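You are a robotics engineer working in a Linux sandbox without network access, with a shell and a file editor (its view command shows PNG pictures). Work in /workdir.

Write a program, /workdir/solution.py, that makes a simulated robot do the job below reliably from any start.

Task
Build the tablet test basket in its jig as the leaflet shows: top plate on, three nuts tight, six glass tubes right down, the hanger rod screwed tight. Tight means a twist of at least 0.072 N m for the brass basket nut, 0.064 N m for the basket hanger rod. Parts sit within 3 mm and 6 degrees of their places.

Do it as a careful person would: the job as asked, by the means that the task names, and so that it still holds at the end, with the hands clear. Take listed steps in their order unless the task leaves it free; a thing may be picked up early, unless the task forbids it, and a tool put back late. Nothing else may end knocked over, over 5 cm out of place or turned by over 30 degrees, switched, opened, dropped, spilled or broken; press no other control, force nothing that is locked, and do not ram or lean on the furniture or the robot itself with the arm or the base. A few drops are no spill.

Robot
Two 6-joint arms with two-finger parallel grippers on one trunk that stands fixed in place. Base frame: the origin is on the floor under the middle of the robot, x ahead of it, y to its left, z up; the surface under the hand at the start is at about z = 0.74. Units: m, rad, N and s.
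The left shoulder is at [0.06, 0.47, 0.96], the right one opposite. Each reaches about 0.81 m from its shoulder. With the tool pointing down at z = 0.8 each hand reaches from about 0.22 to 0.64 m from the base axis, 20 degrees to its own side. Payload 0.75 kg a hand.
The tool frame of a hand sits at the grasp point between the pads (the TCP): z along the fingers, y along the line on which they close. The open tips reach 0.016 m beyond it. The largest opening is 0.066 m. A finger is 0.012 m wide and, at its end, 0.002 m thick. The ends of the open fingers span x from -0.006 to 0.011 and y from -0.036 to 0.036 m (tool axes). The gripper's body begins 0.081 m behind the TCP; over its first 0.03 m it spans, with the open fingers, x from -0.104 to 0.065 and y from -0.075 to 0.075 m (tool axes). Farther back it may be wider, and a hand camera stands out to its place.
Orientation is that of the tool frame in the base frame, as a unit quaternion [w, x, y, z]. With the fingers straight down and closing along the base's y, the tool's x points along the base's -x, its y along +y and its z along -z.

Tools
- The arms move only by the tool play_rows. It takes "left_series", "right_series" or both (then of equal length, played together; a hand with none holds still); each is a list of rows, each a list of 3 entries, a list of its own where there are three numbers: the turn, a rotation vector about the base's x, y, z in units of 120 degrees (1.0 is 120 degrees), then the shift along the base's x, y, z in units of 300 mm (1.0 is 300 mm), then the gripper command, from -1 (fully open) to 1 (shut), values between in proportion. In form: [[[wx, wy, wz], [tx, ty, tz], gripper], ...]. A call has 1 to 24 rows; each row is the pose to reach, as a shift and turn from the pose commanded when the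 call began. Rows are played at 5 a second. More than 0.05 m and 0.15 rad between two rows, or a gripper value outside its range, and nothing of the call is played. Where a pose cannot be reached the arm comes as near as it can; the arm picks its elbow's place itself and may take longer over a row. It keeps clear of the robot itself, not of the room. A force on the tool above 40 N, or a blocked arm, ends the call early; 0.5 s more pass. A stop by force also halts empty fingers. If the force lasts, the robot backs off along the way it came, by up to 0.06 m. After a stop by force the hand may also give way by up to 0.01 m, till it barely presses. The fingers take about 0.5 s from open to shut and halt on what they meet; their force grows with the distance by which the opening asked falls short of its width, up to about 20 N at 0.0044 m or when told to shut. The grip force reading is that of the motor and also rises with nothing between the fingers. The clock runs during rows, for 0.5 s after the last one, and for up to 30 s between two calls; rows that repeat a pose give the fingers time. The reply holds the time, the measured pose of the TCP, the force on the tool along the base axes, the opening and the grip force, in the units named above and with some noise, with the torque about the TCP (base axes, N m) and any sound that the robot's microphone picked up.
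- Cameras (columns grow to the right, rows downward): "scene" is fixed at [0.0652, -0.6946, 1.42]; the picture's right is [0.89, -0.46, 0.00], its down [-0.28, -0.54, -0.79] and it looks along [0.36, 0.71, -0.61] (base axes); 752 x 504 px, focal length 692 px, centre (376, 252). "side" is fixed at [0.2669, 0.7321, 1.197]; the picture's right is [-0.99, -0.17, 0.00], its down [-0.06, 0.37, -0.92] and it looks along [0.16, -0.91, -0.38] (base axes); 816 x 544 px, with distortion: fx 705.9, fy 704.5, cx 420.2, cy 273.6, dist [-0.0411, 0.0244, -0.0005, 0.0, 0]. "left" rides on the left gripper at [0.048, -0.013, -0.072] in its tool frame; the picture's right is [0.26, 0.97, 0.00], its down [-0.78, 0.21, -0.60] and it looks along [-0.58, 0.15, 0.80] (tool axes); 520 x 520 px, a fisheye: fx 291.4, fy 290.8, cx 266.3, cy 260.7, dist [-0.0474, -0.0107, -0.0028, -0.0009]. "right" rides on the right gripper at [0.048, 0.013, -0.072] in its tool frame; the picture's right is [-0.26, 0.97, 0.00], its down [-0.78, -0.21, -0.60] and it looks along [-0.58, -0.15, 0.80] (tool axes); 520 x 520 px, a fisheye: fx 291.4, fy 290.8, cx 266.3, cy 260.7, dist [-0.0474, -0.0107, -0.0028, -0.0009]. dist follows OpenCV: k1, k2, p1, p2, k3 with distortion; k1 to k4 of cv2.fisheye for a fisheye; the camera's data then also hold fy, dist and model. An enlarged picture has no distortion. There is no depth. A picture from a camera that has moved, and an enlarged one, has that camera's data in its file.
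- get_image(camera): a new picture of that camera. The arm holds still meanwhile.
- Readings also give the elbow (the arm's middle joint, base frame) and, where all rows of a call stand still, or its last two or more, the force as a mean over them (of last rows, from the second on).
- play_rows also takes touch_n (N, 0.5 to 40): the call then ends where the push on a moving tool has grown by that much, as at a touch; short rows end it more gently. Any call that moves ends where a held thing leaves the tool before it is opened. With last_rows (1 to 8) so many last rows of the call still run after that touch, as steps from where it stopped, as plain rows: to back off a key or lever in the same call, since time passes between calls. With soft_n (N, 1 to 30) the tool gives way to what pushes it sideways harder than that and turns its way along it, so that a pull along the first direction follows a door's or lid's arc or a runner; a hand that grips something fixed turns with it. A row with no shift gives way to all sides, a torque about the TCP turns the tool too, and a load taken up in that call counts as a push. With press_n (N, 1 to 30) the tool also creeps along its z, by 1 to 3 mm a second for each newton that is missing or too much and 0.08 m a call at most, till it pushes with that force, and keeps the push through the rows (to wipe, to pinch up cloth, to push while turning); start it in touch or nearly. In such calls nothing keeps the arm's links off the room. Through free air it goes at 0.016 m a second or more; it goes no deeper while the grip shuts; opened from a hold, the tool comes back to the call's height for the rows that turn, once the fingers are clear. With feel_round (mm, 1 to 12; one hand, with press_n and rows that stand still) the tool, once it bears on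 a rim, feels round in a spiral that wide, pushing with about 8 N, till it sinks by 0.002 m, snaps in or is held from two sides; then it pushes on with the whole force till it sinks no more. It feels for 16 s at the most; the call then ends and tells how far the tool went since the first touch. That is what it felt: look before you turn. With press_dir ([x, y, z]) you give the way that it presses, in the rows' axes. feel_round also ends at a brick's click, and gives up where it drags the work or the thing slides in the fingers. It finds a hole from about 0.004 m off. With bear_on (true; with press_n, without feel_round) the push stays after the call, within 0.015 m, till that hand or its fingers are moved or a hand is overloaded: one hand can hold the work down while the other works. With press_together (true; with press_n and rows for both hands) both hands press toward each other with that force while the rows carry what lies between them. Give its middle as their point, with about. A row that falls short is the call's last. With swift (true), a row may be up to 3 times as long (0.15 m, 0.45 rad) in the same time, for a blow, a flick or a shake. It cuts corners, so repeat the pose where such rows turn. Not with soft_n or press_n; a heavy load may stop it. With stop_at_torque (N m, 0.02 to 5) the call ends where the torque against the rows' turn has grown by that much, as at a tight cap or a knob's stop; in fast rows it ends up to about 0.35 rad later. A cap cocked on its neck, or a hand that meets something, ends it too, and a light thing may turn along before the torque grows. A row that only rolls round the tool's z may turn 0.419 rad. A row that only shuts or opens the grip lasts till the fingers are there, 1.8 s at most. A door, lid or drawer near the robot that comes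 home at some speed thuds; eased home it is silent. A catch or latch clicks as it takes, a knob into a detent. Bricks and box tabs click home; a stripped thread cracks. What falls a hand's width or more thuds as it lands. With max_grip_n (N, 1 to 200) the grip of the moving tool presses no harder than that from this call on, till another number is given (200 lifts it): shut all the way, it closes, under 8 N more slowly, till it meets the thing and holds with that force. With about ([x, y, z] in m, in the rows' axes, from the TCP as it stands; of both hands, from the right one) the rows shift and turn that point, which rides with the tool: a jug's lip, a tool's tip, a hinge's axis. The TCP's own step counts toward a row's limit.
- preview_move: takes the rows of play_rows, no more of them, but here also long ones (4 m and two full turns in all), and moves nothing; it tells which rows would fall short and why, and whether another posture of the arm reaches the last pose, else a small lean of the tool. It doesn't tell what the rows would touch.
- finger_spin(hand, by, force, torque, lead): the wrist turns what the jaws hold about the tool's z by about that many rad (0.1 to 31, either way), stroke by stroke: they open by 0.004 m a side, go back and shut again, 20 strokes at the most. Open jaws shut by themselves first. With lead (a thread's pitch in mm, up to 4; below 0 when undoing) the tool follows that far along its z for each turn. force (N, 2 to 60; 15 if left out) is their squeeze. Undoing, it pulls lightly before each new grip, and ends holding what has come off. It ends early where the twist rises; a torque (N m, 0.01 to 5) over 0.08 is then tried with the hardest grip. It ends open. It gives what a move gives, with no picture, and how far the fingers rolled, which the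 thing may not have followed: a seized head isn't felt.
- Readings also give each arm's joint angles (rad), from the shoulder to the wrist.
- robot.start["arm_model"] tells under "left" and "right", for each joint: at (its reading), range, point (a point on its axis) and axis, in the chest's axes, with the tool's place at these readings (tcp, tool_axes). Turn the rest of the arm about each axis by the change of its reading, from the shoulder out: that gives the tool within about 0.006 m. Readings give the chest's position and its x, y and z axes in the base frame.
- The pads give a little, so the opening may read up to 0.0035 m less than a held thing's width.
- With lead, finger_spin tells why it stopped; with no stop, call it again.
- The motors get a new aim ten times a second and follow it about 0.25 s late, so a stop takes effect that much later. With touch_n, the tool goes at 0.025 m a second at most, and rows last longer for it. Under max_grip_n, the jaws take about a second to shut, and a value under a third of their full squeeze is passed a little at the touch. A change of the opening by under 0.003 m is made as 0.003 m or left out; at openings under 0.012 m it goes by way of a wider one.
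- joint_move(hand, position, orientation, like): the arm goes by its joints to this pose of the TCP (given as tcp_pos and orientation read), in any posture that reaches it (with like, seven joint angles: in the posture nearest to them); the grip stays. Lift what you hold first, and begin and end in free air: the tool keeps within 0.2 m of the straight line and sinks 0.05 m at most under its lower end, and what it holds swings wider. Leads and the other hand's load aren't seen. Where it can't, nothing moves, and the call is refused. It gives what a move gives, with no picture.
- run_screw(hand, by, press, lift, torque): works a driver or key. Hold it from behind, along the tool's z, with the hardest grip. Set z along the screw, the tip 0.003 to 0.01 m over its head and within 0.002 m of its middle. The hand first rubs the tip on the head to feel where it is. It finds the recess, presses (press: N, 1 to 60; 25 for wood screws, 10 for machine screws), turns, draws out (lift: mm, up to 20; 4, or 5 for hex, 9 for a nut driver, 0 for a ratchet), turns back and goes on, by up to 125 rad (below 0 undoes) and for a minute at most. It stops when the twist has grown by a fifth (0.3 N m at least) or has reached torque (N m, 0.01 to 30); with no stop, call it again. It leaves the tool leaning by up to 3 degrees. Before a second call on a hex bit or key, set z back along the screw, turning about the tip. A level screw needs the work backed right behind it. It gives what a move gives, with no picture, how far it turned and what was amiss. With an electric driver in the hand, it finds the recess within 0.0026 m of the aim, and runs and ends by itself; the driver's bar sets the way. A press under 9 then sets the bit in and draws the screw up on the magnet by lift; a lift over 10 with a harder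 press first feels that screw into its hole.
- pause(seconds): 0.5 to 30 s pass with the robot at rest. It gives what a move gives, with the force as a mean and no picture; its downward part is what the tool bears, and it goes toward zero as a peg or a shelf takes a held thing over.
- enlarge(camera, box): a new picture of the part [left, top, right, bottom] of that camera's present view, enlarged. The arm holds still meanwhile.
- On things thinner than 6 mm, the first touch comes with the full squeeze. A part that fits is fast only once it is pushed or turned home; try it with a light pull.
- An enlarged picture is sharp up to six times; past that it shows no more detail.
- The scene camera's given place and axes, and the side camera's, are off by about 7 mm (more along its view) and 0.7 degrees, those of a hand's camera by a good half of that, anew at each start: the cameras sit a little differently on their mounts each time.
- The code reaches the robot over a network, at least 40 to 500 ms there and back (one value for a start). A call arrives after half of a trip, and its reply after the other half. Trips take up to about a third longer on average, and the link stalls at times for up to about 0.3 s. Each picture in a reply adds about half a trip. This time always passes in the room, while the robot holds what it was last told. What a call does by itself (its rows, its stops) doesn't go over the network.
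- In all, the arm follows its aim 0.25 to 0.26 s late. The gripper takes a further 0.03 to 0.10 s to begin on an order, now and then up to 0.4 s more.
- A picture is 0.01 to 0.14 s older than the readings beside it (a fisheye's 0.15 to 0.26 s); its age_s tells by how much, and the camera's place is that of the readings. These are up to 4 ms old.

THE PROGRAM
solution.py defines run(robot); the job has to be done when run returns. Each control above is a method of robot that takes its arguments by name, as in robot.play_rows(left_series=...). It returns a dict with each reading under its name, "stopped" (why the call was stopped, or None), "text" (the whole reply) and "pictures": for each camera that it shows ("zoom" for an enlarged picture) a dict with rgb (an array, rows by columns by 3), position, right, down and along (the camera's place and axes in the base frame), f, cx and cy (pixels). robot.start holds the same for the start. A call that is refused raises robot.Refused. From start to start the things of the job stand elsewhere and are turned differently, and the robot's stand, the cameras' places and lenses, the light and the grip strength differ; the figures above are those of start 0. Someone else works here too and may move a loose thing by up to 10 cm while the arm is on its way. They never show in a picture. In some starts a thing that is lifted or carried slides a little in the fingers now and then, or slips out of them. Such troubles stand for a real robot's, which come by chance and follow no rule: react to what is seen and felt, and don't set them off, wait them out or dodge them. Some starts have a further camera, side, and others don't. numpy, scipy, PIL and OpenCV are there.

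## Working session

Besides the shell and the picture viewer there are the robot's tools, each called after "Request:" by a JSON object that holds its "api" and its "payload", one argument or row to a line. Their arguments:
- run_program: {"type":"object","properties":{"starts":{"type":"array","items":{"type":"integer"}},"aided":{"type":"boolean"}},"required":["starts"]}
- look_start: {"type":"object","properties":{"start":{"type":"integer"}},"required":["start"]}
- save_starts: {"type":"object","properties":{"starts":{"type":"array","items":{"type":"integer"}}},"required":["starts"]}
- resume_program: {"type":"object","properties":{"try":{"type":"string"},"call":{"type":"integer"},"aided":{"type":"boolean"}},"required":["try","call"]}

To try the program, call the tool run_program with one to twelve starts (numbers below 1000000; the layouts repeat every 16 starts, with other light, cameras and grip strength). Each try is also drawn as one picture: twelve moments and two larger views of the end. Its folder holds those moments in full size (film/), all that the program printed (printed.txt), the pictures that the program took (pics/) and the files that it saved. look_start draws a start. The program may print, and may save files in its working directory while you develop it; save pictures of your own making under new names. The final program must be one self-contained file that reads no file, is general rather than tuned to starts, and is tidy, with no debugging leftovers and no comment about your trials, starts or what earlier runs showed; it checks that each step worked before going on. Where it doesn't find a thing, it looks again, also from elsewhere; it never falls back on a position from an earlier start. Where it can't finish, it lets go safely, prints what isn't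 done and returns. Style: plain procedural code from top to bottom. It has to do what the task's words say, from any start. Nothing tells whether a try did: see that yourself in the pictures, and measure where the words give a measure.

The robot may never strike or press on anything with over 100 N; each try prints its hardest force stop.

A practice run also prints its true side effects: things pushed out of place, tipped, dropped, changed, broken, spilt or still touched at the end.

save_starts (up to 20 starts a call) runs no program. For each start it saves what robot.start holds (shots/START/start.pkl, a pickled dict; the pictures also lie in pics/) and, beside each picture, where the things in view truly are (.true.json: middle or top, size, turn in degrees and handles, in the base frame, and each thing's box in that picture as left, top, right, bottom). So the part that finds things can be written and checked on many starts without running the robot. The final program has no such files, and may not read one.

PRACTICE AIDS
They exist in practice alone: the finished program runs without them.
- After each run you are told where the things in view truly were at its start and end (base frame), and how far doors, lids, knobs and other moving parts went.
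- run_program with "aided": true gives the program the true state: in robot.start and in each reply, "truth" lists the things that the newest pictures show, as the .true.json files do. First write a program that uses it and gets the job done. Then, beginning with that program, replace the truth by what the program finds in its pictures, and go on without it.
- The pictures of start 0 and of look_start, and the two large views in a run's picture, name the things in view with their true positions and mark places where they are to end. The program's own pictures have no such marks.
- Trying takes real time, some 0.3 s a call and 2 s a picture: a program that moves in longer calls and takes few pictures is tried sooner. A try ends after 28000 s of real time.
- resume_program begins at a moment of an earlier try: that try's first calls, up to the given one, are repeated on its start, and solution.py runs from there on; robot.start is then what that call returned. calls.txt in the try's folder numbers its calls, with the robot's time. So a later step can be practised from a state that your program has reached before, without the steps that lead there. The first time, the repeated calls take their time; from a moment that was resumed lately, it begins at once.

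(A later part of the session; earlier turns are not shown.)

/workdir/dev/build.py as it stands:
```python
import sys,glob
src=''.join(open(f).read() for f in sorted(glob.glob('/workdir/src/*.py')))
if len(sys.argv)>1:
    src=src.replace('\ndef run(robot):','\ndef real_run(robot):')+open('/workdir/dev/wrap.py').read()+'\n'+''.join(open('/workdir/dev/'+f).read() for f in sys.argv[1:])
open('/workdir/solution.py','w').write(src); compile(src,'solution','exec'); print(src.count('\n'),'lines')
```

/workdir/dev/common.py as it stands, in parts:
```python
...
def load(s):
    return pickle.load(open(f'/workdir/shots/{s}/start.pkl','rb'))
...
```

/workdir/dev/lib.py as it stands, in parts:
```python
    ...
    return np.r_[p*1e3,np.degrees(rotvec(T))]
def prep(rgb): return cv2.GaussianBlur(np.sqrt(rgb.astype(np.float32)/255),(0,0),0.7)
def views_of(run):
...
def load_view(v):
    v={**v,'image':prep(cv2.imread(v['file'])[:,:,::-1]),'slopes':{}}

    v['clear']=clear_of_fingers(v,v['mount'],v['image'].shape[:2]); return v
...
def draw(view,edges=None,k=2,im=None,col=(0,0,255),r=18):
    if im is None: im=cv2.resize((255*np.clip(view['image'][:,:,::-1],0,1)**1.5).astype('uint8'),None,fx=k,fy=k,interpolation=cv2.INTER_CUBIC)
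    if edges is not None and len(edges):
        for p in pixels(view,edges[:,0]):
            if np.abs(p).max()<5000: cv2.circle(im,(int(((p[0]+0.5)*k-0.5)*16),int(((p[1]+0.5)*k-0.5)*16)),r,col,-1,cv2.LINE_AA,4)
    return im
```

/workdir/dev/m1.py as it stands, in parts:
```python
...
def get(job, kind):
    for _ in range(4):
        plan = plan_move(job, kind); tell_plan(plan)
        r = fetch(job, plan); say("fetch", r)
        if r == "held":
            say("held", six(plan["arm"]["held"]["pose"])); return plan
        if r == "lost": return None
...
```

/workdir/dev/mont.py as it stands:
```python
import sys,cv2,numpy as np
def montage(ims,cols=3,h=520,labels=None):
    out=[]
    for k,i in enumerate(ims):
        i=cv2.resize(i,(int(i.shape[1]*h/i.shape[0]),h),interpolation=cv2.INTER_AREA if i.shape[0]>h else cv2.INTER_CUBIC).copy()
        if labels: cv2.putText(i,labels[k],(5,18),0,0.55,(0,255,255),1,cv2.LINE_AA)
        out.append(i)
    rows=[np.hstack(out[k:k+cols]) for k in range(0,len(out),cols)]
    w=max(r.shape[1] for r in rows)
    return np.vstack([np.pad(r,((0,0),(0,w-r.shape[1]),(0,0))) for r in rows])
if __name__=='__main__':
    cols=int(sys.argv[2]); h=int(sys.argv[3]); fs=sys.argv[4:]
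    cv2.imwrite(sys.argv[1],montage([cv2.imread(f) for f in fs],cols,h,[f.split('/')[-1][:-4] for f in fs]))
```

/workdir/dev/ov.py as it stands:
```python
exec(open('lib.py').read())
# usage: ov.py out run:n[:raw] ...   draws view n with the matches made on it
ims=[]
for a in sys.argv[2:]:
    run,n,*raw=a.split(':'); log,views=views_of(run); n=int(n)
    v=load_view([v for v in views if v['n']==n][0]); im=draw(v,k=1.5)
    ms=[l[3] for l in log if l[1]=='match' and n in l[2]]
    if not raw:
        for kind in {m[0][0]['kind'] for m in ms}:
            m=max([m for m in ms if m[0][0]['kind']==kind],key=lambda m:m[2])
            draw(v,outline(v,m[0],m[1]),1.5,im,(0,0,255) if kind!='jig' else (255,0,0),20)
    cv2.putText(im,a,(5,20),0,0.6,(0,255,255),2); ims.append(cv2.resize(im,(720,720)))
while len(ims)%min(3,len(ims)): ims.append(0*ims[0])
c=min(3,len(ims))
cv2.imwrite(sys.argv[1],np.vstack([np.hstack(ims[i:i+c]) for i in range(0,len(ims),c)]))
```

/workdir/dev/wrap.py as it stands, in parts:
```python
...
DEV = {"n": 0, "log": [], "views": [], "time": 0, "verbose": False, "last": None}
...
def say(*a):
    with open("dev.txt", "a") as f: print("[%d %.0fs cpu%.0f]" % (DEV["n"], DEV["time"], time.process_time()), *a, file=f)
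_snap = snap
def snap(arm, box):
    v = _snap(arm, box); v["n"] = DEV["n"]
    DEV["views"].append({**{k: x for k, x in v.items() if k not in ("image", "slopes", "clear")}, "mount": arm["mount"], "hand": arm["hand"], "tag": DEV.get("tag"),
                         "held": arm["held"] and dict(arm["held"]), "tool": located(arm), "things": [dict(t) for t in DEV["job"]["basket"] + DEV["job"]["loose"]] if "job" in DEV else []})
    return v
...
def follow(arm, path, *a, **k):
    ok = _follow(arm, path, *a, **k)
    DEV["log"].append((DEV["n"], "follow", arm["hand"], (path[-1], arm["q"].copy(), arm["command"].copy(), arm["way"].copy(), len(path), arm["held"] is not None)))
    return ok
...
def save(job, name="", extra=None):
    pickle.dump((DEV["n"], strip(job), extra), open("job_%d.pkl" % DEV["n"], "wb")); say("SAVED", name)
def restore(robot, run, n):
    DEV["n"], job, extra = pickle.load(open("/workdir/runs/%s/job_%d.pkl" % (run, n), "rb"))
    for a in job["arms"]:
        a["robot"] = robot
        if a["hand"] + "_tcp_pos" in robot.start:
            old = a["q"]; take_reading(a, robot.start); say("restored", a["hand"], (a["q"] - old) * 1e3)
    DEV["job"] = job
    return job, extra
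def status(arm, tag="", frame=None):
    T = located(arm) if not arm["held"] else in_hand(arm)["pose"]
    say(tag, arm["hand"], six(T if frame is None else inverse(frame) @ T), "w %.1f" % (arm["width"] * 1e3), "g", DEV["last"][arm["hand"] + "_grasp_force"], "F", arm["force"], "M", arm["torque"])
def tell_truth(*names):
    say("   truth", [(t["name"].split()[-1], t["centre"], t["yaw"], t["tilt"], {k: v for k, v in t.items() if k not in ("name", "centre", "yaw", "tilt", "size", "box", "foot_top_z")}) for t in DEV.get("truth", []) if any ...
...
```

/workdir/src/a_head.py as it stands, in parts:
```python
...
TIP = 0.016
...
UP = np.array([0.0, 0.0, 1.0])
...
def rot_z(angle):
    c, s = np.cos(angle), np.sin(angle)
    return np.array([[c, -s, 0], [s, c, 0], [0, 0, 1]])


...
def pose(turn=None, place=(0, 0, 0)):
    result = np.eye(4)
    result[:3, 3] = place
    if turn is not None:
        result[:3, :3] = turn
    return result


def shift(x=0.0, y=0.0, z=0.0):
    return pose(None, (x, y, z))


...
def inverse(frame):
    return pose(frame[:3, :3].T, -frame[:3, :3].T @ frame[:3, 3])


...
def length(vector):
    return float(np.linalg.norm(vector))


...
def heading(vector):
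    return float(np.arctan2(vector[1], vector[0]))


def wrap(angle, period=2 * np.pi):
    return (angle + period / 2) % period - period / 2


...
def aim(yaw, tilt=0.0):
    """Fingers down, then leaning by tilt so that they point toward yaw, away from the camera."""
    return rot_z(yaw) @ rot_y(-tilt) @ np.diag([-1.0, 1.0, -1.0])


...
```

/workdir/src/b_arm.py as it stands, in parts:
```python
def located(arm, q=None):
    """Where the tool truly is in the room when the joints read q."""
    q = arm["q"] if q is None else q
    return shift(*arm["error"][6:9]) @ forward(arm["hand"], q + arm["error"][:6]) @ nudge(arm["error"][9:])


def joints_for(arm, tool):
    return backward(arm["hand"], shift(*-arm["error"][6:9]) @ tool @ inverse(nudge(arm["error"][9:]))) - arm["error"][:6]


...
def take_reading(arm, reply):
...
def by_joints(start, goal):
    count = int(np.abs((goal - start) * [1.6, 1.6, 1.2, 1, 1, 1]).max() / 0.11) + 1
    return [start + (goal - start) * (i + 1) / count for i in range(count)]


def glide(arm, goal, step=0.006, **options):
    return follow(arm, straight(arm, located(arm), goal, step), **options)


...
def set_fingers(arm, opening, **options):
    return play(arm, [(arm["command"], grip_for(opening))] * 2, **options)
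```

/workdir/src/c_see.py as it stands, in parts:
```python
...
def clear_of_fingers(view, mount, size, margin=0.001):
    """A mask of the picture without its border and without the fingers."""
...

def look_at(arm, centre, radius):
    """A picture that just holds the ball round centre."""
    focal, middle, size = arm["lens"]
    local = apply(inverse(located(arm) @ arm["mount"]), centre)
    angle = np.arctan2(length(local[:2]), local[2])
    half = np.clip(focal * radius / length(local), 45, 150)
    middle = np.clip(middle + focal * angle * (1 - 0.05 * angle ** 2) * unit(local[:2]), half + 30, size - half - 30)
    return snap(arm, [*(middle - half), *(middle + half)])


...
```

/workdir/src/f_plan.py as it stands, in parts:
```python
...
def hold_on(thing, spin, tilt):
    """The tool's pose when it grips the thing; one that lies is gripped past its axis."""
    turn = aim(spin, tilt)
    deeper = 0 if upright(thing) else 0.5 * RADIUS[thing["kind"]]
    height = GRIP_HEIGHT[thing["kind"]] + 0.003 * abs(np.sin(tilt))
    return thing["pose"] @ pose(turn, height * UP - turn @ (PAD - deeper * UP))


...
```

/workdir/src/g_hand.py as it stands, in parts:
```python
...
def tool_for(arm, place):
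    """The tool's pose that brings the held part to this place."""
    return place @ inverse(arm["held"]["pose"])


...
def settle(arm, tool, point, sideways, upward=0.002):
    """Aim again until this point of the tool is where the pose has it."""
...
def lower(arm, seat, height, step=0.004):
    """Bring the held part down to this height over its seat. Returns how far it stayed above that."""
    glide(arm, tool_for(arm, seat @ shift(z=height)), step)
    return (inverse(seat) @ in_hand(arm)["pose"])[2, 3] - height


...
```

View /workdir/dev/a.png

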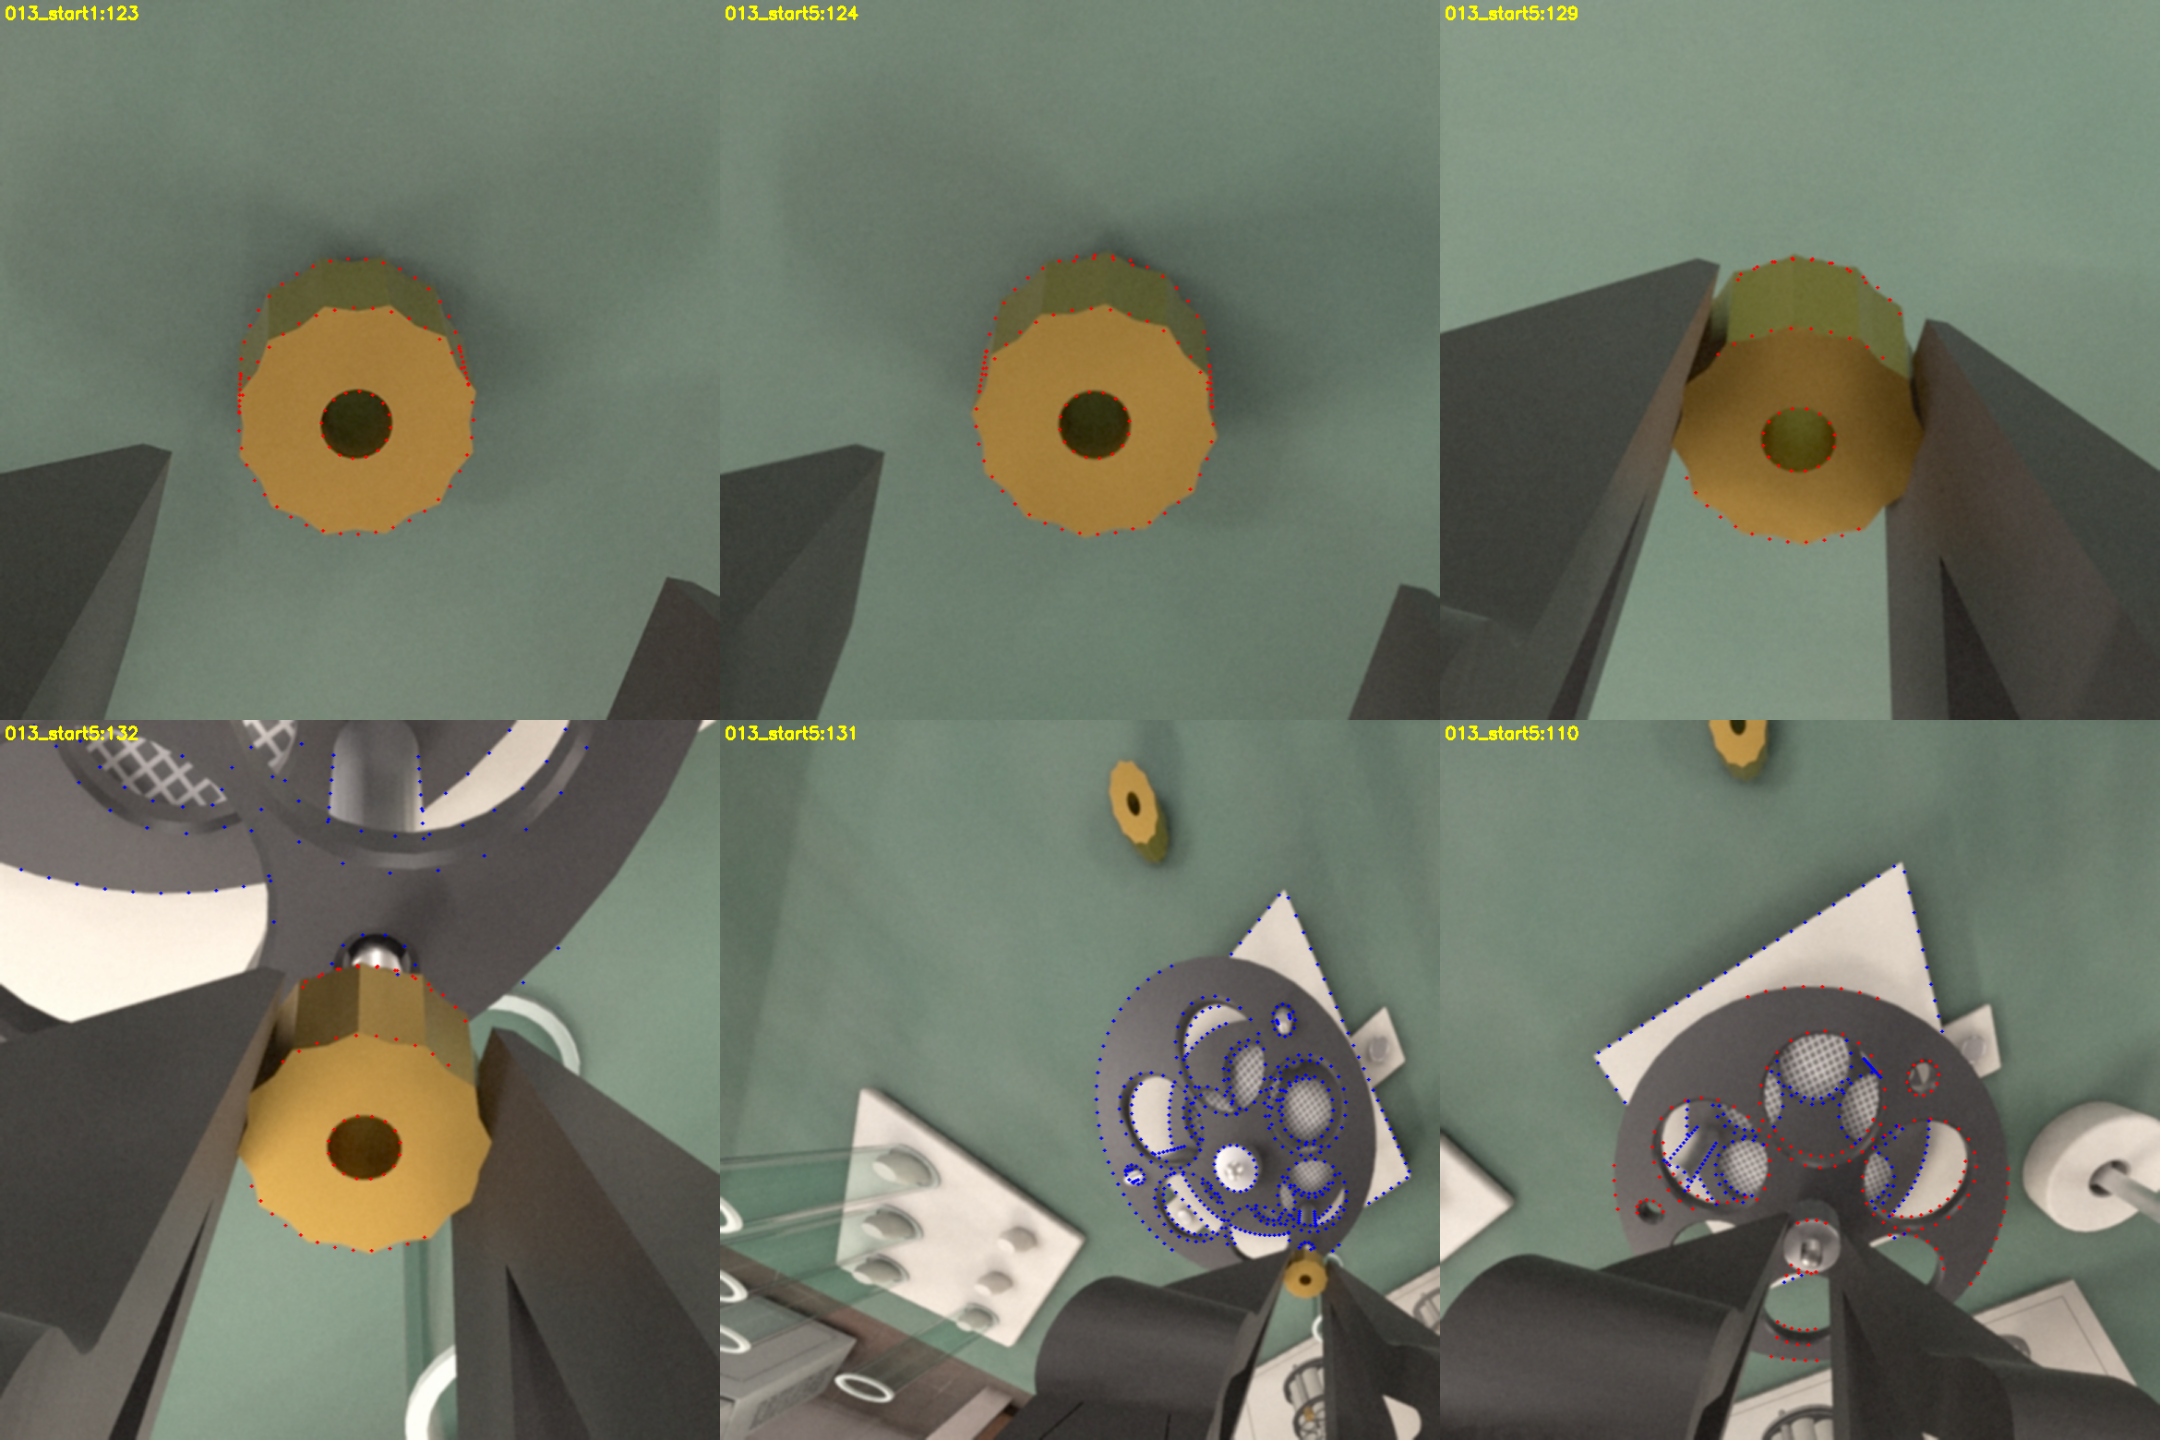

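```bash
cd /workdir; python3 - <<'EOF'
import re
p='src/c_see.py'; s=open(p).read()
old=s[s.index('def snap(arm, box):'):s.index('def look_at(')]
new='''def snap(arm, box, sharpest=np.inf):
    """An enlarged picture of the hand's camera, at most of that focal length, with the posture it was taken in."""
    picture = arm["robot"].enlarge(camera=arm["hand"], box=[int(side) for side in box])["pictures"]["zoom"]
    side = int(len(picture["rgb"]) * min(sharpest / picture["f"], 1))
    scale = side / len(picture["rgb"])
    image = cv2.resize(np.sqrt(picture["rgb"].astype(np.float32) / 255), (side, side), interpolation=cv2.INTER_AREA)
    view = {"image": cv2.GaussianBlur(image, (0, 0), 0.7), "slopes": {},
            "focal": scale * picture["f"], "centre": scale * np.array([picture["cx"], picture["cy"]]) - 0.5,
            "camera": located(arm) @ arm["mount"], "q": arm["q"], "width": arm["width"]}
    return {**view, "clear": clear_of_fingers(view, arm["mount"], (side, side))}


'''
s=s.replace(old,new).replace("return snap(arm, [*(middle - half), *(middle + half)])","corner, half = np.round(middle - half), round(half)\n    return snap(arm, [*corner, *(corner + 2 * half)], 5000 * length(local))")
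open(p,'w').write(s)
p='dev/wrap.py'; s=open(p).read()
s=s.replace("def snap(arm, box):\n    v = _snap(arm, box); v[\"n\"] = DEV[\"n\"]","def snap(arm, box, *a):\n    v = _snap(arm, box, *a); v[\"n\"] = DEV[\"n\"]; v[\"side\"] = len(v[\"image\"])")
open(p,'w').write(s)
p='dev/lib.py'; s=open(p).read()
s=s.replace("'image':prep(cv2.imread(v['file'])[:,:,::-1])","'image':prep(cv2.imread(v['file'])[:,:,::-1],v.get('side'))").replace("def prep(rgb): return cv2.GaussianBlur(np.sqrt(rgb.astype(np.float32)/255),(0,0),0.7)","def prep(rgb,side=None): return cv2.GaussianBlur(cv2.resize(np.sqrt(rgb.astype(np.float32)/255),(side or len(rgb),)*2,interpolation=cv2.INTER_AREA),(0,0),0.7)")
open(p,'w').write(s)
p='dev/ov.py'; s=open(p).read()
s=s.replace("im=draw(v,k=1.5)","k=720/len(v['image']); im=draw(v,k=k)").replace(",1.5,im,",",k,im,")
open(p,'w').write(s)
EOF
python3 -c "
import cv2,glob
print({cv2.imread(f).shape for f in glob.glob('/workdir/runs/013_start5/pics/*zoom.png')})"
cat > dev/n1.py <<'EOF'
def twist(arm, axis, angle, drop, step=0.2, **options):
    start = located(arm); n = int(abs(angle) / step) + 1
    path = [joints_for(arm, axis @ shift(z=-drop * (i + 1) / n) @ pose(rot_z(-angle * (i + 1) / n)) @ inverse(axis) @ start) for i in range(n)]
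    return follow(arm, path, **options)
def main(robot):
    job, (i, seat, goal) = restore(robot, "013_start5", 133); arm = job["arms"][i]
    DEV["verbose"] = True
    def peek(tag):
        look_at(arm, seat[:3, 3] + 0.01 * UP, 0.02); status(arm, tag, seat); tell_truth("nut")
    peek("start"); say(arm["q"])
    foot = arm["held"]["pose"][:3, 3]
    settle(arm, tool_for(arm, seat @ shift(z=0.009)), foot, 0.0004); peek("settled")
    for h in (0.006, 0.004, 0.002, 0.0):
        lower(arm, seat, h); peek("down %g" % h)
    save(job, "pressed", (i, seat, goal))
    for k in range(3):
        twist(arm, seat, 0.8, 0.0001); peek("twist")
    set_fingers(arm, 0.024); peek("open")
    arm["held"] = None
    glide(arm, shift(z=0.02) @ located(arm)); peek("up")
EOF
cd dev; python3 build.py n1.py
```

```text
{(520, 520, 3)}
1345 lines
```

Request:
{"api": "resume_program", "payload": {
  "try": "013_start5",
  "call": 133,
  "aided": true
}}

```text
start 5: the program ran to its end; ended at 174 s after 23 calls; force stops 0; side effects: none; picture: runs/014_start5/film.png
truly, at the start (base frame, m): basket top plate middle [0.293, 0.216, 0.752], turned 9.0 degrees; glass basket tube middle [0.277, -0.105, 0.787], turned -83.0 degrees; glass basket tube middle [0.283, -0.157, 0.787], turned -83.0 degrees; glass basket tube middle [0.289, -0.209, 0.787], turned -83.0 degrees; glass basket tube middle [0.484, 0.064, 0.779], turned -36.0 degrees; glass basket tube middle [0.471, -0.144, 0.779], turned 156.0 degrees; glass basket tube middle [0.348, -0.202, 0.787], turned -83.0 degrees; brass basket nut middle [0.452, 0.419, 0.746], turned -151.0 degrees; brass basket nut middle [0.388, 0.3, 0.746], turned 9.0 degrees; brass basket nut middle [0.284, 0.11, 0.746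], turned 99.0 degrees; basket hanger rod middle [0.461, 0.193, 0.79], turned 88.0 degrees; basket frame middle [0.392, 0.08, 0.788], turned -90.0 degrees; tube draining board middle [0.313, -0.154, 0.751], turned -83.0 degrees; basket leaflet middle [0.633, -0.024, 0.873], turned -88.0 degrees; hanger stand middle [0.461, 0.193, 0.753], turned -92.0 degrees; red hose plug middle [0.318, 0.555, 0.747], turned -180.0 degrees
truly, at the end (base frame, m): basket top plate middle [0.391, 0.081, 0.83], turned 30.0 degrees; glass basket tube middle [0.277, -0.105, 0.787], turned -83.0 degrees; glass basket tube middle [0.283, -0.157, 0.787], turned -83.0 degrees; glass basket tube middle [0.289, -0.209, 0.787], turned -83.0 degrees; glass basket tube middle [0.484, 0.064, 0.779], turned -36.0 degrees; glass basket tube middle [0.471, -0.144, 0.779], turned 156.0 degrees; glass basket tube middle [0.348, -0.202, 0.787], turned -83.0 degrees; brass basket nut middle [0.433, 0.08, 0.835], turned 39.0 degrees; brass basket nut middle [0.388, 0.3, 0.746], turned 9.0 degrees; brass basket nut middle [0.284, 0.11, 0.746], turned 99.0 degrees; basket hanger rod middle [0.461, 0.193, 0.79], turned 88.0 degrees; basket frame middle [0.392, 0.08, 0.788], turned -90.0 degrees; hanger stand middle [0.461, 0.193, 0.753], turned -92.0 degrees; basket leaflet middle [0.633, -0.024, 0.873], turned -88.0 degrees; tube draining board middle [0.313, -0.154, 0.751], turned -83.0 degrees
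```

```bash
cd /workdir/runs; cut -c1-170 014_start5/dev.txt; ls 014_start5/pics | tail -30; head -3 014_start5/calls.txt; tail -3 014_start5/calls.txt; cd ../dev; python3 ov.py a.png $(python3 -c "
import pickle
print(' '.join('014_start5:%d:r'%v['n'] for v in pickle.load(open('../runs/014_start5/log.pkl','rb'))[1][[0,1][0]:][1::2]))")
```

```text
[133 0s cpu1] restored left [ 0.    0.1   0.15  0.   -0.25 -0.  ]
[133 0s cpu1] restored right [ -3.54 -11.01   7.24   1.95   3.29  -1.71]
[134 0s cpu1] start left [-1.42 -0.7   8.28 -0.05  0.34 -0.16] w 14.1 g 33.1 F [ 1.  -1.7  1.8] M [0.11 0.09 0.01]
[134 0s cpu1]    truth [('nut', [0.432, 0.081, 0.838], 177.0, 1, {}), ('nut', [0.388, 0.3, 0.746], 9.0, 0, {}), ('nut', [0.284, 0.11, 0.746], 99.0, 0, {})]
[134 0s cpu1] [-0.79  0.84  0.94  0.01  1.46  0.09]
[138 157s cpu1] settled left [ 0.44 -0.36 10.49 -0.18 -0.52  0.1 ] w 14.1 g 32.8 F [-3.1  2.5  0.3] M [-0.1  -0.04 -0.01]
[138 157s cpu1]    truth [('nut', [0.433, 0.08, 0.84], 177.0, 0, {}), ('nut', [0.388, 0.3, 0.746], 9.0, 0, {}), ('nut', [0.284, 0.11, 0.746], 99.0, 0, {})]
[140 158s cpu1] down 0.006 left [-0.42 -0.13  6.59 -0.05 -0.13  0.1 ] w 14.1 g 32.6 F [-3.6  3.5  0. ] M [0.06 0.09 0.02]
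[140 158s cpu1]    truth [('nut', [0.433, 0.081, 0.836], 177.0, 1, {}), ('nut', [0.388, 0.3, 0.746], 9.0, 0, {}), ('nut', [0.284, 0.11, 0.746], 99.0, 0, {})]
[142 159s cpu1] down 0.004 left [ 0.05  0.04  5.26 -0.08 -0.02  0.1 ] w 13.9 g 32.9 F [-6.3  5.8  0.8] M [-0.11 -0.08  0.01]
[142 159s cpu1]    truth [('nut', [0.433, 0.081, 0.835], 177.0, 0, {}), ('nut', [0.388, 0.3, 0.746], 9.0, 0, {}), ('nut', [0.284, 0.11, 0.746], 99.0, 0, {})]
[144 160s cpu1] down 0.002 left [ 0.49  0.53  5.18 -0.04 -0.13 -0.06] w 13.9 g 33.3 F [-1.  -1.1 13.6] M [-0.02  0.01  0.  ]
[144 160s cpu1]    truth [('nut', [0.433, 0.08, 0.835], 176.0, 0, {}), ('nut', [0.388, 0.3, 0.746], 9.0, 0, {}), ('nut', [0.284, 0.11, 0.746], 99.0, 0, {})]
[146 162s cpu1] down 0 left [ 0.35  0.54  5.29 -0.04 -0.13 -0.05] w 13.9 g 32.6 F [-0.2  0.5 12.7] M [ 0.07  0.04 -0.03]
[146 162s cpu1]    truth [('nut', [0.433, 0.08, 0.835], 177.0, 0, {}), ('nut', [0.388, 0.3, 0.746], 9.0, 0, {}), ('nut', [0.284, 0.11, 0.746], 99.0, 0, {})]
[146 162s cpu1] SAVED pressed
[148 164s cpu1] twist left [ -0.5   -0.04   4.81   0.     0.12 -45.97] w 13.9 g 32.6 F [ 5.4 -6.8 -1.5] M [0.11 0.23 0.03]
[148 164s cpu1]    truth [('nut', [0.433, 0.08, 0.835], 130.0, 0, {}), ('nut', [0.388, 0.3, 0.746], 9.0, 0, {}), ('nut', [0.284, 0.11, 0.746], 99.0, 0, {})]
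[150 167s cpu1] twist left [ -0.68   0.48   4.85   0.25   0.17 -91.82] w 13.9 g 33.5 F [ 8.6 -7.8 -1.5] M [0.   0.15 0.02]
[150 167s cpu1]    truth [('nut', [0.432, 0.081, 0.835], 84.0, 0, {}), ('nut', [0.388, 0.3, 0.746], 9.0, 0, {}), ('nut', [0.284, 0.11, 0.746], 99.0, 0, {})]
[152 170s cpu1] twist left [  -0.25    0.44    4.42    0.35   -0.07 -137.32] w 13.9 g 33.1 F [ 7.7 -7.8 -0.9] M [0.09 0.08 0.02]
[152 170s cpu1]    truth [('nut', [0.432, 0.081, 0.835], 39.0, 0, {}), ('nut', [0.388, 0.3, 0.746], 9.0, 0, {}), ('nut', [0.284, 0.11, 0.746], 99.0, 0, {})]
[154 173s cpu1] open left [  -0.28    0.53    4.84    0.49   -0.03 -137.32] w 23.8 g 0.0 F [ 0.   0.4 -0.2] M [-0.02 -0.05 -0.04]
[154 173s cpu1]    truth [('nut', [0.433, 0.08, 0.835], 39.0, 0, {}), ('nut', [0.388, 0.3, 0.746], 9.0, 0, {}), ('nut', [0.284, 0.11, 0.746], 99.0, 0, {})]
[156 174s cpu1] up left [  -2.06   -0.97   44.97 -172.41  -50.54   -2.02] w 23.8 g 0.1 F [ 0.   0.5 -3.2] M [-0.1  -0.09  0.04]
[156 174s cpu1]    truth [('nut', [0.433, 0.08, 0.835], 39.0, 0, {}), ('nut', [0.388, 0.3, 0.746], 9.0, 0, {}), ('nut', [0.284, 0.11, 0.746], 99.0, 0, {})]
[156 174s cpu1] END
157_zoom.json
157_zoom.png
161_zoom.json
161_zoom.png
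163_zoom.json
163_zoom.png
165_zoom.json
165_zoom.png
167_zoom.json
167_zoom.png
170_zoom.json
170_zoom.png
172_zoom.json
172_zoom.png
174_zoom.json
174_zoom.png
177_zoom.json
177_zoom.png
179_zoom.json
179_zoom.png
181_zoom.json
181_zoom.png
1 1.5 s joint_move
2 3.5 s joint_move
3 7.1 s play_rows
154 172.6 s enlarge
155 174.2 s play_rows
156 174.3 s enlarge
```

```bash
cd /workdir/dev; cat > n2.py <<'EOF'
def main(robot):
    job, (i, seat, goal) = restore(robot, "014_start5", 146); arm = job["arms"][i]
    def peek(tag):
        look_at(arm, seat[:3, 3] + 0.01 * UP, 0.02); status(arm, tag, seat); tell_truth("nut")
    def twist(arm, axis, angle, drop, step=0.2, **options):
        start = located(arm); n = int(abs(angle) / step) + 1
        path = [joints_for(arm, axis @ shift(z=-drop * (i + 1) / n) @ pose(rot_z(-angle * (i + 1) / n)) @ inverse(axis) @ start) for i in range(n)]
        return follow(arm, path, **options)
    twist(arm, seat, 2.0, 0.0002); peek("twist")
    set_fingers(arm, 0.024); arm["held"] = None
    tool = seat @ shift(z=0.005 + 0.0045 + TIP) @ pose(inverse(seat)[:3, :3] @ aim(-0.8))
    follow(arm, by_joints(arm["q"], joints_for(arm, tool))); settle(arm, tool, [0, 0, TIP], 0.0005); peek("centred"); say(arm["q"])
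    save(job, "centred", (i, seat, goal))
    for k in range(7):
        r = robot.finger_spin(hand=arm["hand"], by=12.56, lead=0.7, force=15, torque=0.06)
        take_reading(arm, r); peek("spun"); say(arm["q"])
        save(job, "spun", (i, seat, goal))
        if k >= 2 and "twist" in r["text"] and 0: break
EOF
python3 build.py n2.py
```

```text
1343 lines
```

Request:
{"api": "resume_program", "payload": {
  "try": "014_start5",
  "call": 146,
  "aided": true
}}

```text
start 5: the program ran to its end; ended at 359 s after 20 calls; force stops 0; side effects: db nut0 is still touched; picture: runs/015_start5/film.png
truly, at the start (base frame, m): basket top plate middle [0.293, 0.216, 0.752], turned 9.0 degrees; glass basket tube middle [0.277, -0.105, 0.787], turned -83.0 degrees; glass basket tube middle [0.283, -0.157, 0.787], turned -83.0 degrees; glass basket tube middle [0.289, -0.209, 0.787], turned -83.0 degrees; glass basket tube middle [0.484, 0.064, 0.779], turned -36.0 degrees; glass basket tube middle [0.471, -0.144, 0.779], turned 156.0 degrees; glass basket tube middle [0.348, -0.202, 0.787], turned -83.0 degrees; brass basket nut middle [0.452, 0.419, 0.746], turned -151.0 degrees; brass basket nut middle [0.388, 0.3, 0.746], turned 9.0 degrees; brass basket nut middle [0.284, 0.11, 0.746], turned 99.0 degrees; basket hanger rod middle [0.461, 0.193, 0.79], turned 88.0 degrees; basket frame middle [0.392, 0.08, 0.788], turned -90.0 degrees; tube draining board middle [0.313, -0.154, 0.751], turned -83.0 degrees; basket leaflet middle [0.633, -0.024, 0.873], turned -88.0 degrees; hanger stand middle [0.461, 0.193, 0.753], turned -92.0 degrees; red hose plug middle [0.318, 0.555, 0.747], turned -180.0 degrees
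truly, at the end (base frame, m): basket top plate middle [0.397, 0.078, 0.833], turned 30.0 degrees; glass basket tube middle [0.277, -0.105, 0.787], turned -83.0 degrees; glass basket tube middle [0.283, -0.157, 0.787], turned -83.0 degrees; glass basket tube middle [0.289, -0.209, 0.787], turned -83.0 degrees; glass basket tube middle [0.484, 0.064, 0.779], turned -36.0 degrees; glass basket tube middle [0.471, -0.144, 0.779], turned 156.0 degrees; glass basket tube middle [0.348, -0.202, 0.787], turned -83.0 degrees; brass basket nut middle [0.438, 0.078, 0.834], turned 113.0 degrees; brass basket nut middle [0.388, 0.3, 0.746], turned 9.0 degrees; brass basket nut middle [0.284, 0.11, 0.746], turned 99.0 degrees; basket hanger rod middle [0.461, 0.193, 0.79], turned 88.0 degrees; basket frame middle [0.395, 0.079, 0.791], turned -90.0 degrees; hanger stand middle [0.461, 0.193, 0.753], turned -92.0 degrees; basket leaflet middle [0.633, -0.024, 0.873], turned -88.0 degrees; tube draining board middle [0.313, -0.154, 0.751], turned -83.0 degrees
```

```bash
cd /workdir/runs; sed "s/, ('nut', \[0.388.*//" 015_start5/dev.txt | cut -c1-600
```

```text
[146 0s cpu0] restored left [-0.5  -1.67  3.4   0.65 -3.6  -0.66]
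[146 0s cpu0] restored right [ 0.54 -0.31 -0.44  0.    0.75  0.54]
[148 167s cpu0] twist left [   0.26   -0.08    4.61   -0.21   -0.04 -114.59] w 13.9 g 32.8 F [ 5.6 -6.1 -1.9] M [-0.01 -0.08  0.03]
[148 167s cpu0]    truth [('nut', [0.433, 0.08, 0.835], 62.0, 0, {})
[152 174s cpu0] centred left [  -0.19    0.12   24.08   -8.84 -179.33    0.41] w 23.8 g 0.1 F [ 5.8 -5.9 -2. ] M [-0.1  -0.02  0.02]
[152 174s cpu0]    truth [('nut', [0.433, 0.08, 0.835], 62.0, 0, {})
[152 174s cpu0] [-0.79  0.82  0.99  0.01  1.41  0.01]
[152 174s cpu0] SAVED centred
[153 257s cpu1]   ! finger_spin None | fingers rolled: 12.043 / strokes: 5
[154 257s cpu1] spun left [  -5.85    0.91   16.49 -175.45  -38.92   -1.34] w 65.8 g 0.0 F [ 5.1 -4.3 -0.9] M [0.05 0.09 0.01]
[154 257s cpu1]    truth [('nut', [0.433, 0.081, 0.834], 75.0, 0, {})
[154 257s cpu1] [-0.79  0.79  1.07  0.02  1.34  2.61]
[154 257s cpu1] SAVED spun
[155 314s cpu1]   ! finger_spin the grip shut on nothing | fingers rolled: 0.0 / strokes: 0 / stopped: the grip shut on nothing
[156 314s cpu1] spun left [ -4.74   6.77  20.75  85.94 157.76   2.84] w 9.8 g 17.8 F [0.6 1.1 1.2] M [0.02 0.04 0.03]
[156 314s cpu1]    truth [('nut', [0.433, 0.08, 0.834], 111.0, 0, {})
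[156 314s cpu1] [-0.79  0.78  1.08  0.04  1.34  0.9 ]
[156 314s cpu1] SAVED spun
[157 332s cpu1]   ! finger_spin the grip shut on nothing | fingers rolled: 0.646 / strokes: 1 / stopped: the grip shut on nothing
[158 332s cpu1] spun left [ -5.22   6.35  22.28  53.64 171.3    4.03] w 4.6 g 16.2 F [0.4 0.6 2.5] M [0.   0.03 0.01]
[158 332s cpu1]    truth [('nut', [0.435, 0.078, 0.834], 102.0, 2, {})
[158 332s cpu1] [-0.79  0.78  1.08  0.06  1.34  0.5 ]
[158 332s cpu1] SAVED spun
[159 353s cpu1]   ! finger_spin the grip shut on nothing | fingers rolled: 0.454 / strokes: 1 / stopped: the grip shut on nothing
[160 353s cpu1] spun left [ -5.32   4.57  22.66  12.71 178.36   4.8 ] w 0.0 g 25.9 F [-0.1  1.1  1.9] M [-0.04 -0.01 -0.01]
[160 353s cpu1]    truth [('nut', [0.439, 0.078, 0.834], 113.0, 4, {})
[160 353s cpu1] [-0.8   0.78  1.08  0.07  1.34  0.02]
[160 353s cpu1] SAVED spun
[161 355s cpu1]   ! finger_spin the jaws are shut, and hold nothing | fingers rolled: 0.0 / strokes: 0 / stopped: the jaws are shut, and hold nothing
[162 355s cpu1] spun left [ -5.4    4.5   22.66  12.71 178.36   4.8 ] w 0.0 g 25.8 F [-1.5 -0.5  1. ] M [-0.05  0.   -0.04]
[162 355s cpu1]    truth [('nut', [0.439, 0.078, 0.834], 113.0, 4, {})
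[162 355s cpu1] [-0.8   0.78  1.08  0.07  1.34  0.02]
[162 355s cpu1] SAVED spun
[163 357s cpu1]   ! finger_spin the jaws are shut, and hold nothing | fingers rolled: 0.0 / strokes: 0 / stopped: the jaws are shut, and hold nothing
[164 357s cpu1] spun left [ -5.54   4.51  22.66  12.71 178.36   4.8 ] w 0.0 g 25.7 F [-1.7 -0.8  1.1] M [-0.02  0.01 -0.04]
[164 357s cpu1]    truth [('nut', [0.438, 0.078, 0.834], 113.0, 4, {})
[164 357s cpu1] [-0.8   0.78  1.08  0.07  1.34  0.02]
[164 357s cpu1] SAVED spun
[165 359s cpu1]   ! finger_spin the jaws are shut, and hold nothing | fingers rolled: 0.0 / strokes: 0 / stopped: the jaws are shut, and hold nothing
[166 359s cpu1] spun left [ -5.54   4.51  22.66  12.71 178.36   4.8 ] w 0.0 g 25.9 F [-2.   0.7  1.6] M [-0.04  0.03  0.01]
[166 359s cpu1]    truth [('nut', [0.438, 0.078, 0.834], 113.0, 4, {})
[166 359s cpu1] [-0.8   0.78  1.08  0.07  1.34  0.02]
[166 359s cpu1] SAVED spun
[166 359s cpu1] END
```

```bash
cd /workdir/dev; cat > n3.py <<'EOF'
def main(robot):
    job, (i, seat, goal) = restore(robot, "014_start5", 146); arm = job["arms"][i]
    def peek(tag):
        look_at(arm, seat[:3, 3] + 0.01 * UP, 0.02); status(arm, tag, seat); tell_truth("nut0", "nut", "frame")
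    def at(spin, z): return joints_for(arm, hold_on({"kind": "nut", "pose": shift(*seat[:3, 3]) @ shift(z=z)}, spin, 0))
    def sweep(a, b, za, zb, step=0.12): 
        n = int(abs(b - a) / step) + 1
        return [at(a + (b - a) * k / n, za + (zb - za) * k / n) for k in range(1, n + 1)]
    now = heading(-located(arm)[:3, 0]); say("spin now", now)
    arm["held"] = None
    z = 0.005; mid = -0.8; turned = 0
    follow(arm, sweep(now, mid - 2.4, z, z)); turned += now - (mid - 2.4); peek("first %.1f" % turned)
    for k in range(14):
        set_fingers(arm, 0.0152 + 0.008)
        z = max(0.005 - turned / 6.283 * 0.0007, 0)
        follow(arm, sweep(mid - 2.4, mid + 2.4, z, z)); status(arm, "back", seat)
        set_fingers(arm, 0); status(arm, "shut", seat)
        save(job, "stroke", (i, seat, goal, turned))
        ok = follow(arm, sweep(mid + 2.4, mid - 2.4, z, max(z - 0.0005, 0)), stop_at_torque=0.1); turned += 4.8
        peek("turned %.1f" % turned); say("   roll lag", (arm["command"][5] - arm["q"][5]) * 1e3)
        if not ok: break
    set_fingers(arm, 0.0152 + 0.008)
    glide(arm, shift(z=0.02) @ located(arm)); peek("up")
EOF
python3 build.py n3.py
```

```text
1348 lines
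```

Request:
{"api": "resume_program", "payload": {
  "try": "014_start5",
  "call": 146,
  "aided": true
}}

```text
start 5: the program ran to its end; ended at 352 s after 61 calls; force stops 0; side effects: none; picture: runs/016_start5/film.png
truly, at the start (base frame, m): basket top plate middle [0.293, 0.216, 0.752], turned 9.0 degrees; glass basket tube middle [0.277, -0.105, 0.787], turned -83.0 degrees; glass basket tube middle [0.283, -0.157, 0.787], turned -83.0 degrees; glass basket tube middle [0.289, -0.209, 0.787], turned -83.0 degrees; glass basket tube middle [0.484, 0.064, 0.779], turned -36.0 degrees; glass basket tube middle [0.471, -0.144, 0.779], turned 156.0 degrees; glass basket tube middle [0.348, -0.202, 0.787], turned -83.0 degrees; brass basket nut middle [0.452, 0.419, 0.746], turned -151.0 degrees; brass basket nut middle [0.388, 0.3, 0.746], turned 9.0 degrees; brass basket nut middle [0.284, 0.11, 0.746], turned 99.0 degrees; basket hanger rod middle [0.461, 0.193, 0.79], turned 88.0 degrees; basket frame middle [0.392, 0.08, 0.788], turned -90.0 degrees; tube draining board middle [0.313, -0.154, 0.751], turned -83.0 degrees; basket leaflet middle [0.633, -0.024, 0.873], turned -88.0 degrees; hanger stand middle [0.461, 0.193, 0.753], turned -92.0 degrees; red hose plug middle [0.318, 0.555, 0.747], turned -180.0 degrees
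truly, at the end (base frame, m): basket top plate middle [0.391, 0.08, 0.83], turned 30.0 degrees; glass basket tube middle [0.277, -0.105, 0.787], turned -83.0 degrees; glass basket tube middle [0.283, -0.157, 0.787], turned -83.0 degrees; glass basket tube middle [0.289, -0.209, 0.787], turned -83.0 degrees; glass basket tube middle [0.484, 0.064, 0.779], turned -36.0 degrees; glass basket tube middle [0.471, -0.144, 0.779], turned 156.0 degrees; glass basket tube middle [0.348, -0.202, 0.787], turned -83.0 degrees; brass basket nut middle [0.433, 0.081, 0.831], turned 161.0 degrees; brass basket nut middle [0.388, 0.3, 0.746], turned 9.0 degrees; brass basket nut middle [0.284, 0.11, 0.746], turned 99.0 degrees; basket hanger rod middle [0.461, 0.193, 0.79], turned 88.0 degrees; basket frame middle [0.392, 0.08, 0.788], turned -90.0 degrees; hanger stand middle [0.461, 0.193, 0.753], turned -92.0 degrees; basket leaflet middle [0.633, -0.024, 0.873], turned -88.0 degrees; tube draining board middle [0.313, -0.154, 0.751], turned -83.0 degrees
```

```bash
cd /workdir/runs; sed "s/, ('nut', \[0.388.*('frame/ ('frame/" 016_start5/dev.txt | grep -v SAVED| cut -c1-400
```

```text
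[146 0s cpu1] restored left [-0.63 -2.    4.03  0.64 -3.9  -0.79]
[146 0s cpu1] restored right [ 0.1  -0.36 -0.06  0.    0.43  0.1 ]
[146 0s cpu1] spin now -0.8759944137837986
[148 167s cpu1] first 2.3 left [  -2.17   -1.61   24.53 -170.68  -57.06    0.48] w 13.9 g 32.9 F [ 3.  -3.9 -3.8] M [-0.16 -0.17  0.03]
[148 167s cpu1]    truth [('nut', [0.432, 0.081, 0.835], 43.0, 0, {}) ('frame', [0.391, 0.08, 0.789], -90.0, 0, {})]
[151 178s cpu1] back left [ -3.27   2.2   24.63 164.04 -73.68  -0.76] w 23.8 g 0.1 F [ 3.8 -4.7 -1.7] M [-0.03  0.   -0.04]
[152 180s cpu1] shut left [ -3.09   2.61  25.45 164.16 -73.75  -0.65] w 13.9 g 33.0 F [ 5.4 -4.9 -0.4] M [ 0.1  -0.04 -0.05]
[155 191s cpu1] turned 7.1 left [ -2.95  -2.42  24.28 170.67  57.07  -0.26] w 13.9 g 33.4 F [ 7.  -7.6 -0.5] M [0.17 0.18 0.02]
[155 191s cpu1]    truth [('nut', [0.433, 0.08, 0.834], 131.0, 0, {}) ('frame', [0.392, 0.08, 0.788], -90.0, 0, {})]
[155 191s cpu1]    roll lag 8.199497562942692
[158 202s cpu1] back left [ -3.12   3.05  23.31 163.73 -73.52  -0.75] w 23.8 g 0.0 F [ 6.3 -6.5 -1.5] M [0.05 0.06 0.  ]
[159 204s cpu1] shut left [ -3.2    2.96  23.73 163.86 -73.58  -0.64] w 14.1 g 32.6 F [ 5.8 -5.7  0.2] M [ 0.08  0.01 -0.04]
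[162 215s cpu1] turned 11.9 left [  -3.6    -2.42   23.12 -170.82  -56.75    0.65] w 13.9 g 33.4 F [ 7.5 -7.5  0.3] M [0.01 0.08 0.01]
[162 215s cpu1]    truth [('nut', [0.433, 0.081, 0.834], -139.0, 0, {}) ('frame', [0.392, 0.081, 0.788], -90.0, 0, {})]
[162 215s cpu1]    roll lag 3.6772132212141706
[165 226s cpu1] back left [ -2.69   2.46  23.2  164.01 -73.38  -0.86] w 23.8 g 0.1 F [ 5.  -4.3 -0.8] M [ 0.    0.02 -0.03]
[166 227s cpu1] shut left [ -2.74   2.67  23.62 164.14 -73.45  -0.76] w 14.1 g 33.1 F [ 6.6 -6.1  0.7] M [ 0.09  0.05 -0.01]
[169 238s cpu1] turned 16.7 left [  -3.2    -1.96   22.94 -170.68  -57.07    0.48] w 13.9 g 33.4 F [ 7.  -8.1 -0.1] M [0.14 0.15 0.04]
[169 238s cpu1]    truth [('nut', [0.433, 0.081, 0.833], -49.0, 0, {}) ('frame', [0.392, 0.081, 0.788], -90.0, 0, {})]
[169 238s cpu1]    roll lag 7.493393369895074
[172 249s cpu1] back left [ -2.66   1.14  22.76 163.93 -73.76  -0.53] w 23.8 g 0.0 F [ 4.3 -5.7 -1.3] M [-0.02  0.01 -0.03]
[173 250s cpu1] shut left [ -3.05   2.26  23.19 164.31 -73.24  -0.42] w 13.9 g 32.7 F [ 6.6 -5.8 -0.3] M [ 0.13  0.03 -0.02]
[176 261s cpu1] turned 21.5 left [  -2.72   -2.06   22.32 -170.76  -56.92    0.65] w 13.9 g 33.1 F [ 3.  -3.8  0.6] M [-0.12 -0.17  0.04]
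[176 261s cpu1]    truth [('nut', [0.433, 0.081, 0.833], 42.0, 0, {}) ('frame', [0.392, 0.081, 0.788], -90.0, 0, {})]
[176 261s cpu1]    roll lag 4.853831959752863
[179 272s cpu1] back left [ -3.23   2.    21.77 163.97 -73.36  -1.03] w 23.8 g 0.0 F [ 8.1 -7.  -0.2] M [ 0.09  0.07 -0.01]
[180 274s cpu1] shut left [ -2.97   2.49  22.1  163.96 -73.5   -0.87] w 13.9 g 32.8 F [ 4.6 -5.7 -0.2] M [ 0.06 -0.05 -0.05]
[183 284s cpu1] turned 26.3 left [  -2.93   -1.99   21.69 -170.56  -57.22    0.72] w 13.9 g 33.1 F [ 2.4 -3.9 -0.3] M [-0.14 -0.15  0.02]
[183 284s cpu1]    truth [('nut', [0.433, 0.081, 0.832], 132.0, 0, {}) ('frame', [0.392, 0.081, 0.788], -90.0, 0, {})]
[183 284s cpu1]    roll lag 9.465581342780638
[186 295s cpu1] back left [ -2.46   1.98  20.62 164.09 -73.55  -0.76] w 23.8 g 0.1 F [ 5.8 -4.8 -0.9] M [-0.03  0.02  0.01]
[187 296s cpu1] shut left [ -2.64   2.22  21.15 164.13 -73.57  -0.59] w 14.1 g 32.8 F [ 5.2 -5.4 -0.6] M [ 0.05 -0.06  0.  ]
[190 306s cpu1] turned 31.1 left [  -2.67   -2.14   20.27 -170.64  -57.07    0.88] w 13.9 g 32.6 F [ 7.8 -6.9 -1. ] M [ 0.02 -0.04  0.04]
[190 306s cpu1]    truth [('nut', [0.432, 0.08, 0.832], -138.0, 0, {}) ('frame', [0.391, 0.08, 0.788], -90.0, 0, {})]
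[190 306s cpu1]    roll lag 6.983994041156016
[193 317s cpu1] back left [ -3.02   2.71  21.23 164.   -73.51  -0.7 ] w 23.8 g 0.0 F [ 7.3 -6.4 -0.5] M [0.04 0.08 0.  ]
[194 318s cpu1] shut left [ -3.02   2.71  21.43 164.   -73.51  -0.7 ] w 14.1 g 32.9 F [ 6.6 -7.3 -0.5] M [0.09 0.07 0.01]
[197 329s cpu1] turned 35.9 left [  -3.02   -2.18   20.92 -170.81  -56.75    0.64] w 13.9 g 32.8 F [ 4.3 -5.1 -0.9] M [0.16 0.07 0.01]
[197 329s cpu1]    truth [('nut', [0.433, 0.081, 0.831], -49.0, 0, {}) ('frame', [0.392, 0.081, 0.788], -90.0, 0, {})]
[197 329s cpu1]    roll lag 3.207522448750222
[200 341s cpu1] back left [ -3.6    1.94  20.03 164.24 -73.2   -0.75] w 23.8 g 0.1 F [ 5.7 -5.5 -1.3] M [0.02 0.05 0.02]
[201 342s cpu1] shut left [ -3.22   2.91  20.95 164.37 -73.27  -0.65] w 13.9 g 33.0 F [ 2.8 -2.8  0.1] M [-0.01 -0.17  0.01]
[202 348s cpu1]   ! play_rows stopped in row 24 (left hand): the torque grew by the amount asked; the commanded pose is now the measured one | left joints allow a turn about the tool's z of: [2.618, -3.316] / stopped in row 24 (left hand): the torque grew by the amount asked; the commanded pose is now the measured one
[204 349s cpu1] turned 40.7 left [   3.89   -1.87   19.85  -38.95 -175.63   -0.13] w 13.9 g 32.5 F [ 2.8 -2.5  0. ] M [0.13 0.14 0.02]
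[204 349s cpu1]    truth [('nut', [0.433, 0.081, 0.831], 161.0, 0, {}) ('frame', [0.392, 0.08, 0.788], -89.0, 0, {})]
[204 349s cpu1]    roll lag 2.715604505782232
[207 352s cpu1] up left [   4.11   -1.73   39.86  -39.01 -175.61   -0.12] w 23.8 g 0.0 F [-0.8 -0.2 -2.6] M [-0.13 -0.09  0.02]
[207 352s cpu1]    truth [('nut', [0.433, 0.081, 0.831], 161.0, 0, {}) ('frame', [0.392, 0.08, 0.788], -90.0, 0, {})]
[207 352s cpu1] END
```

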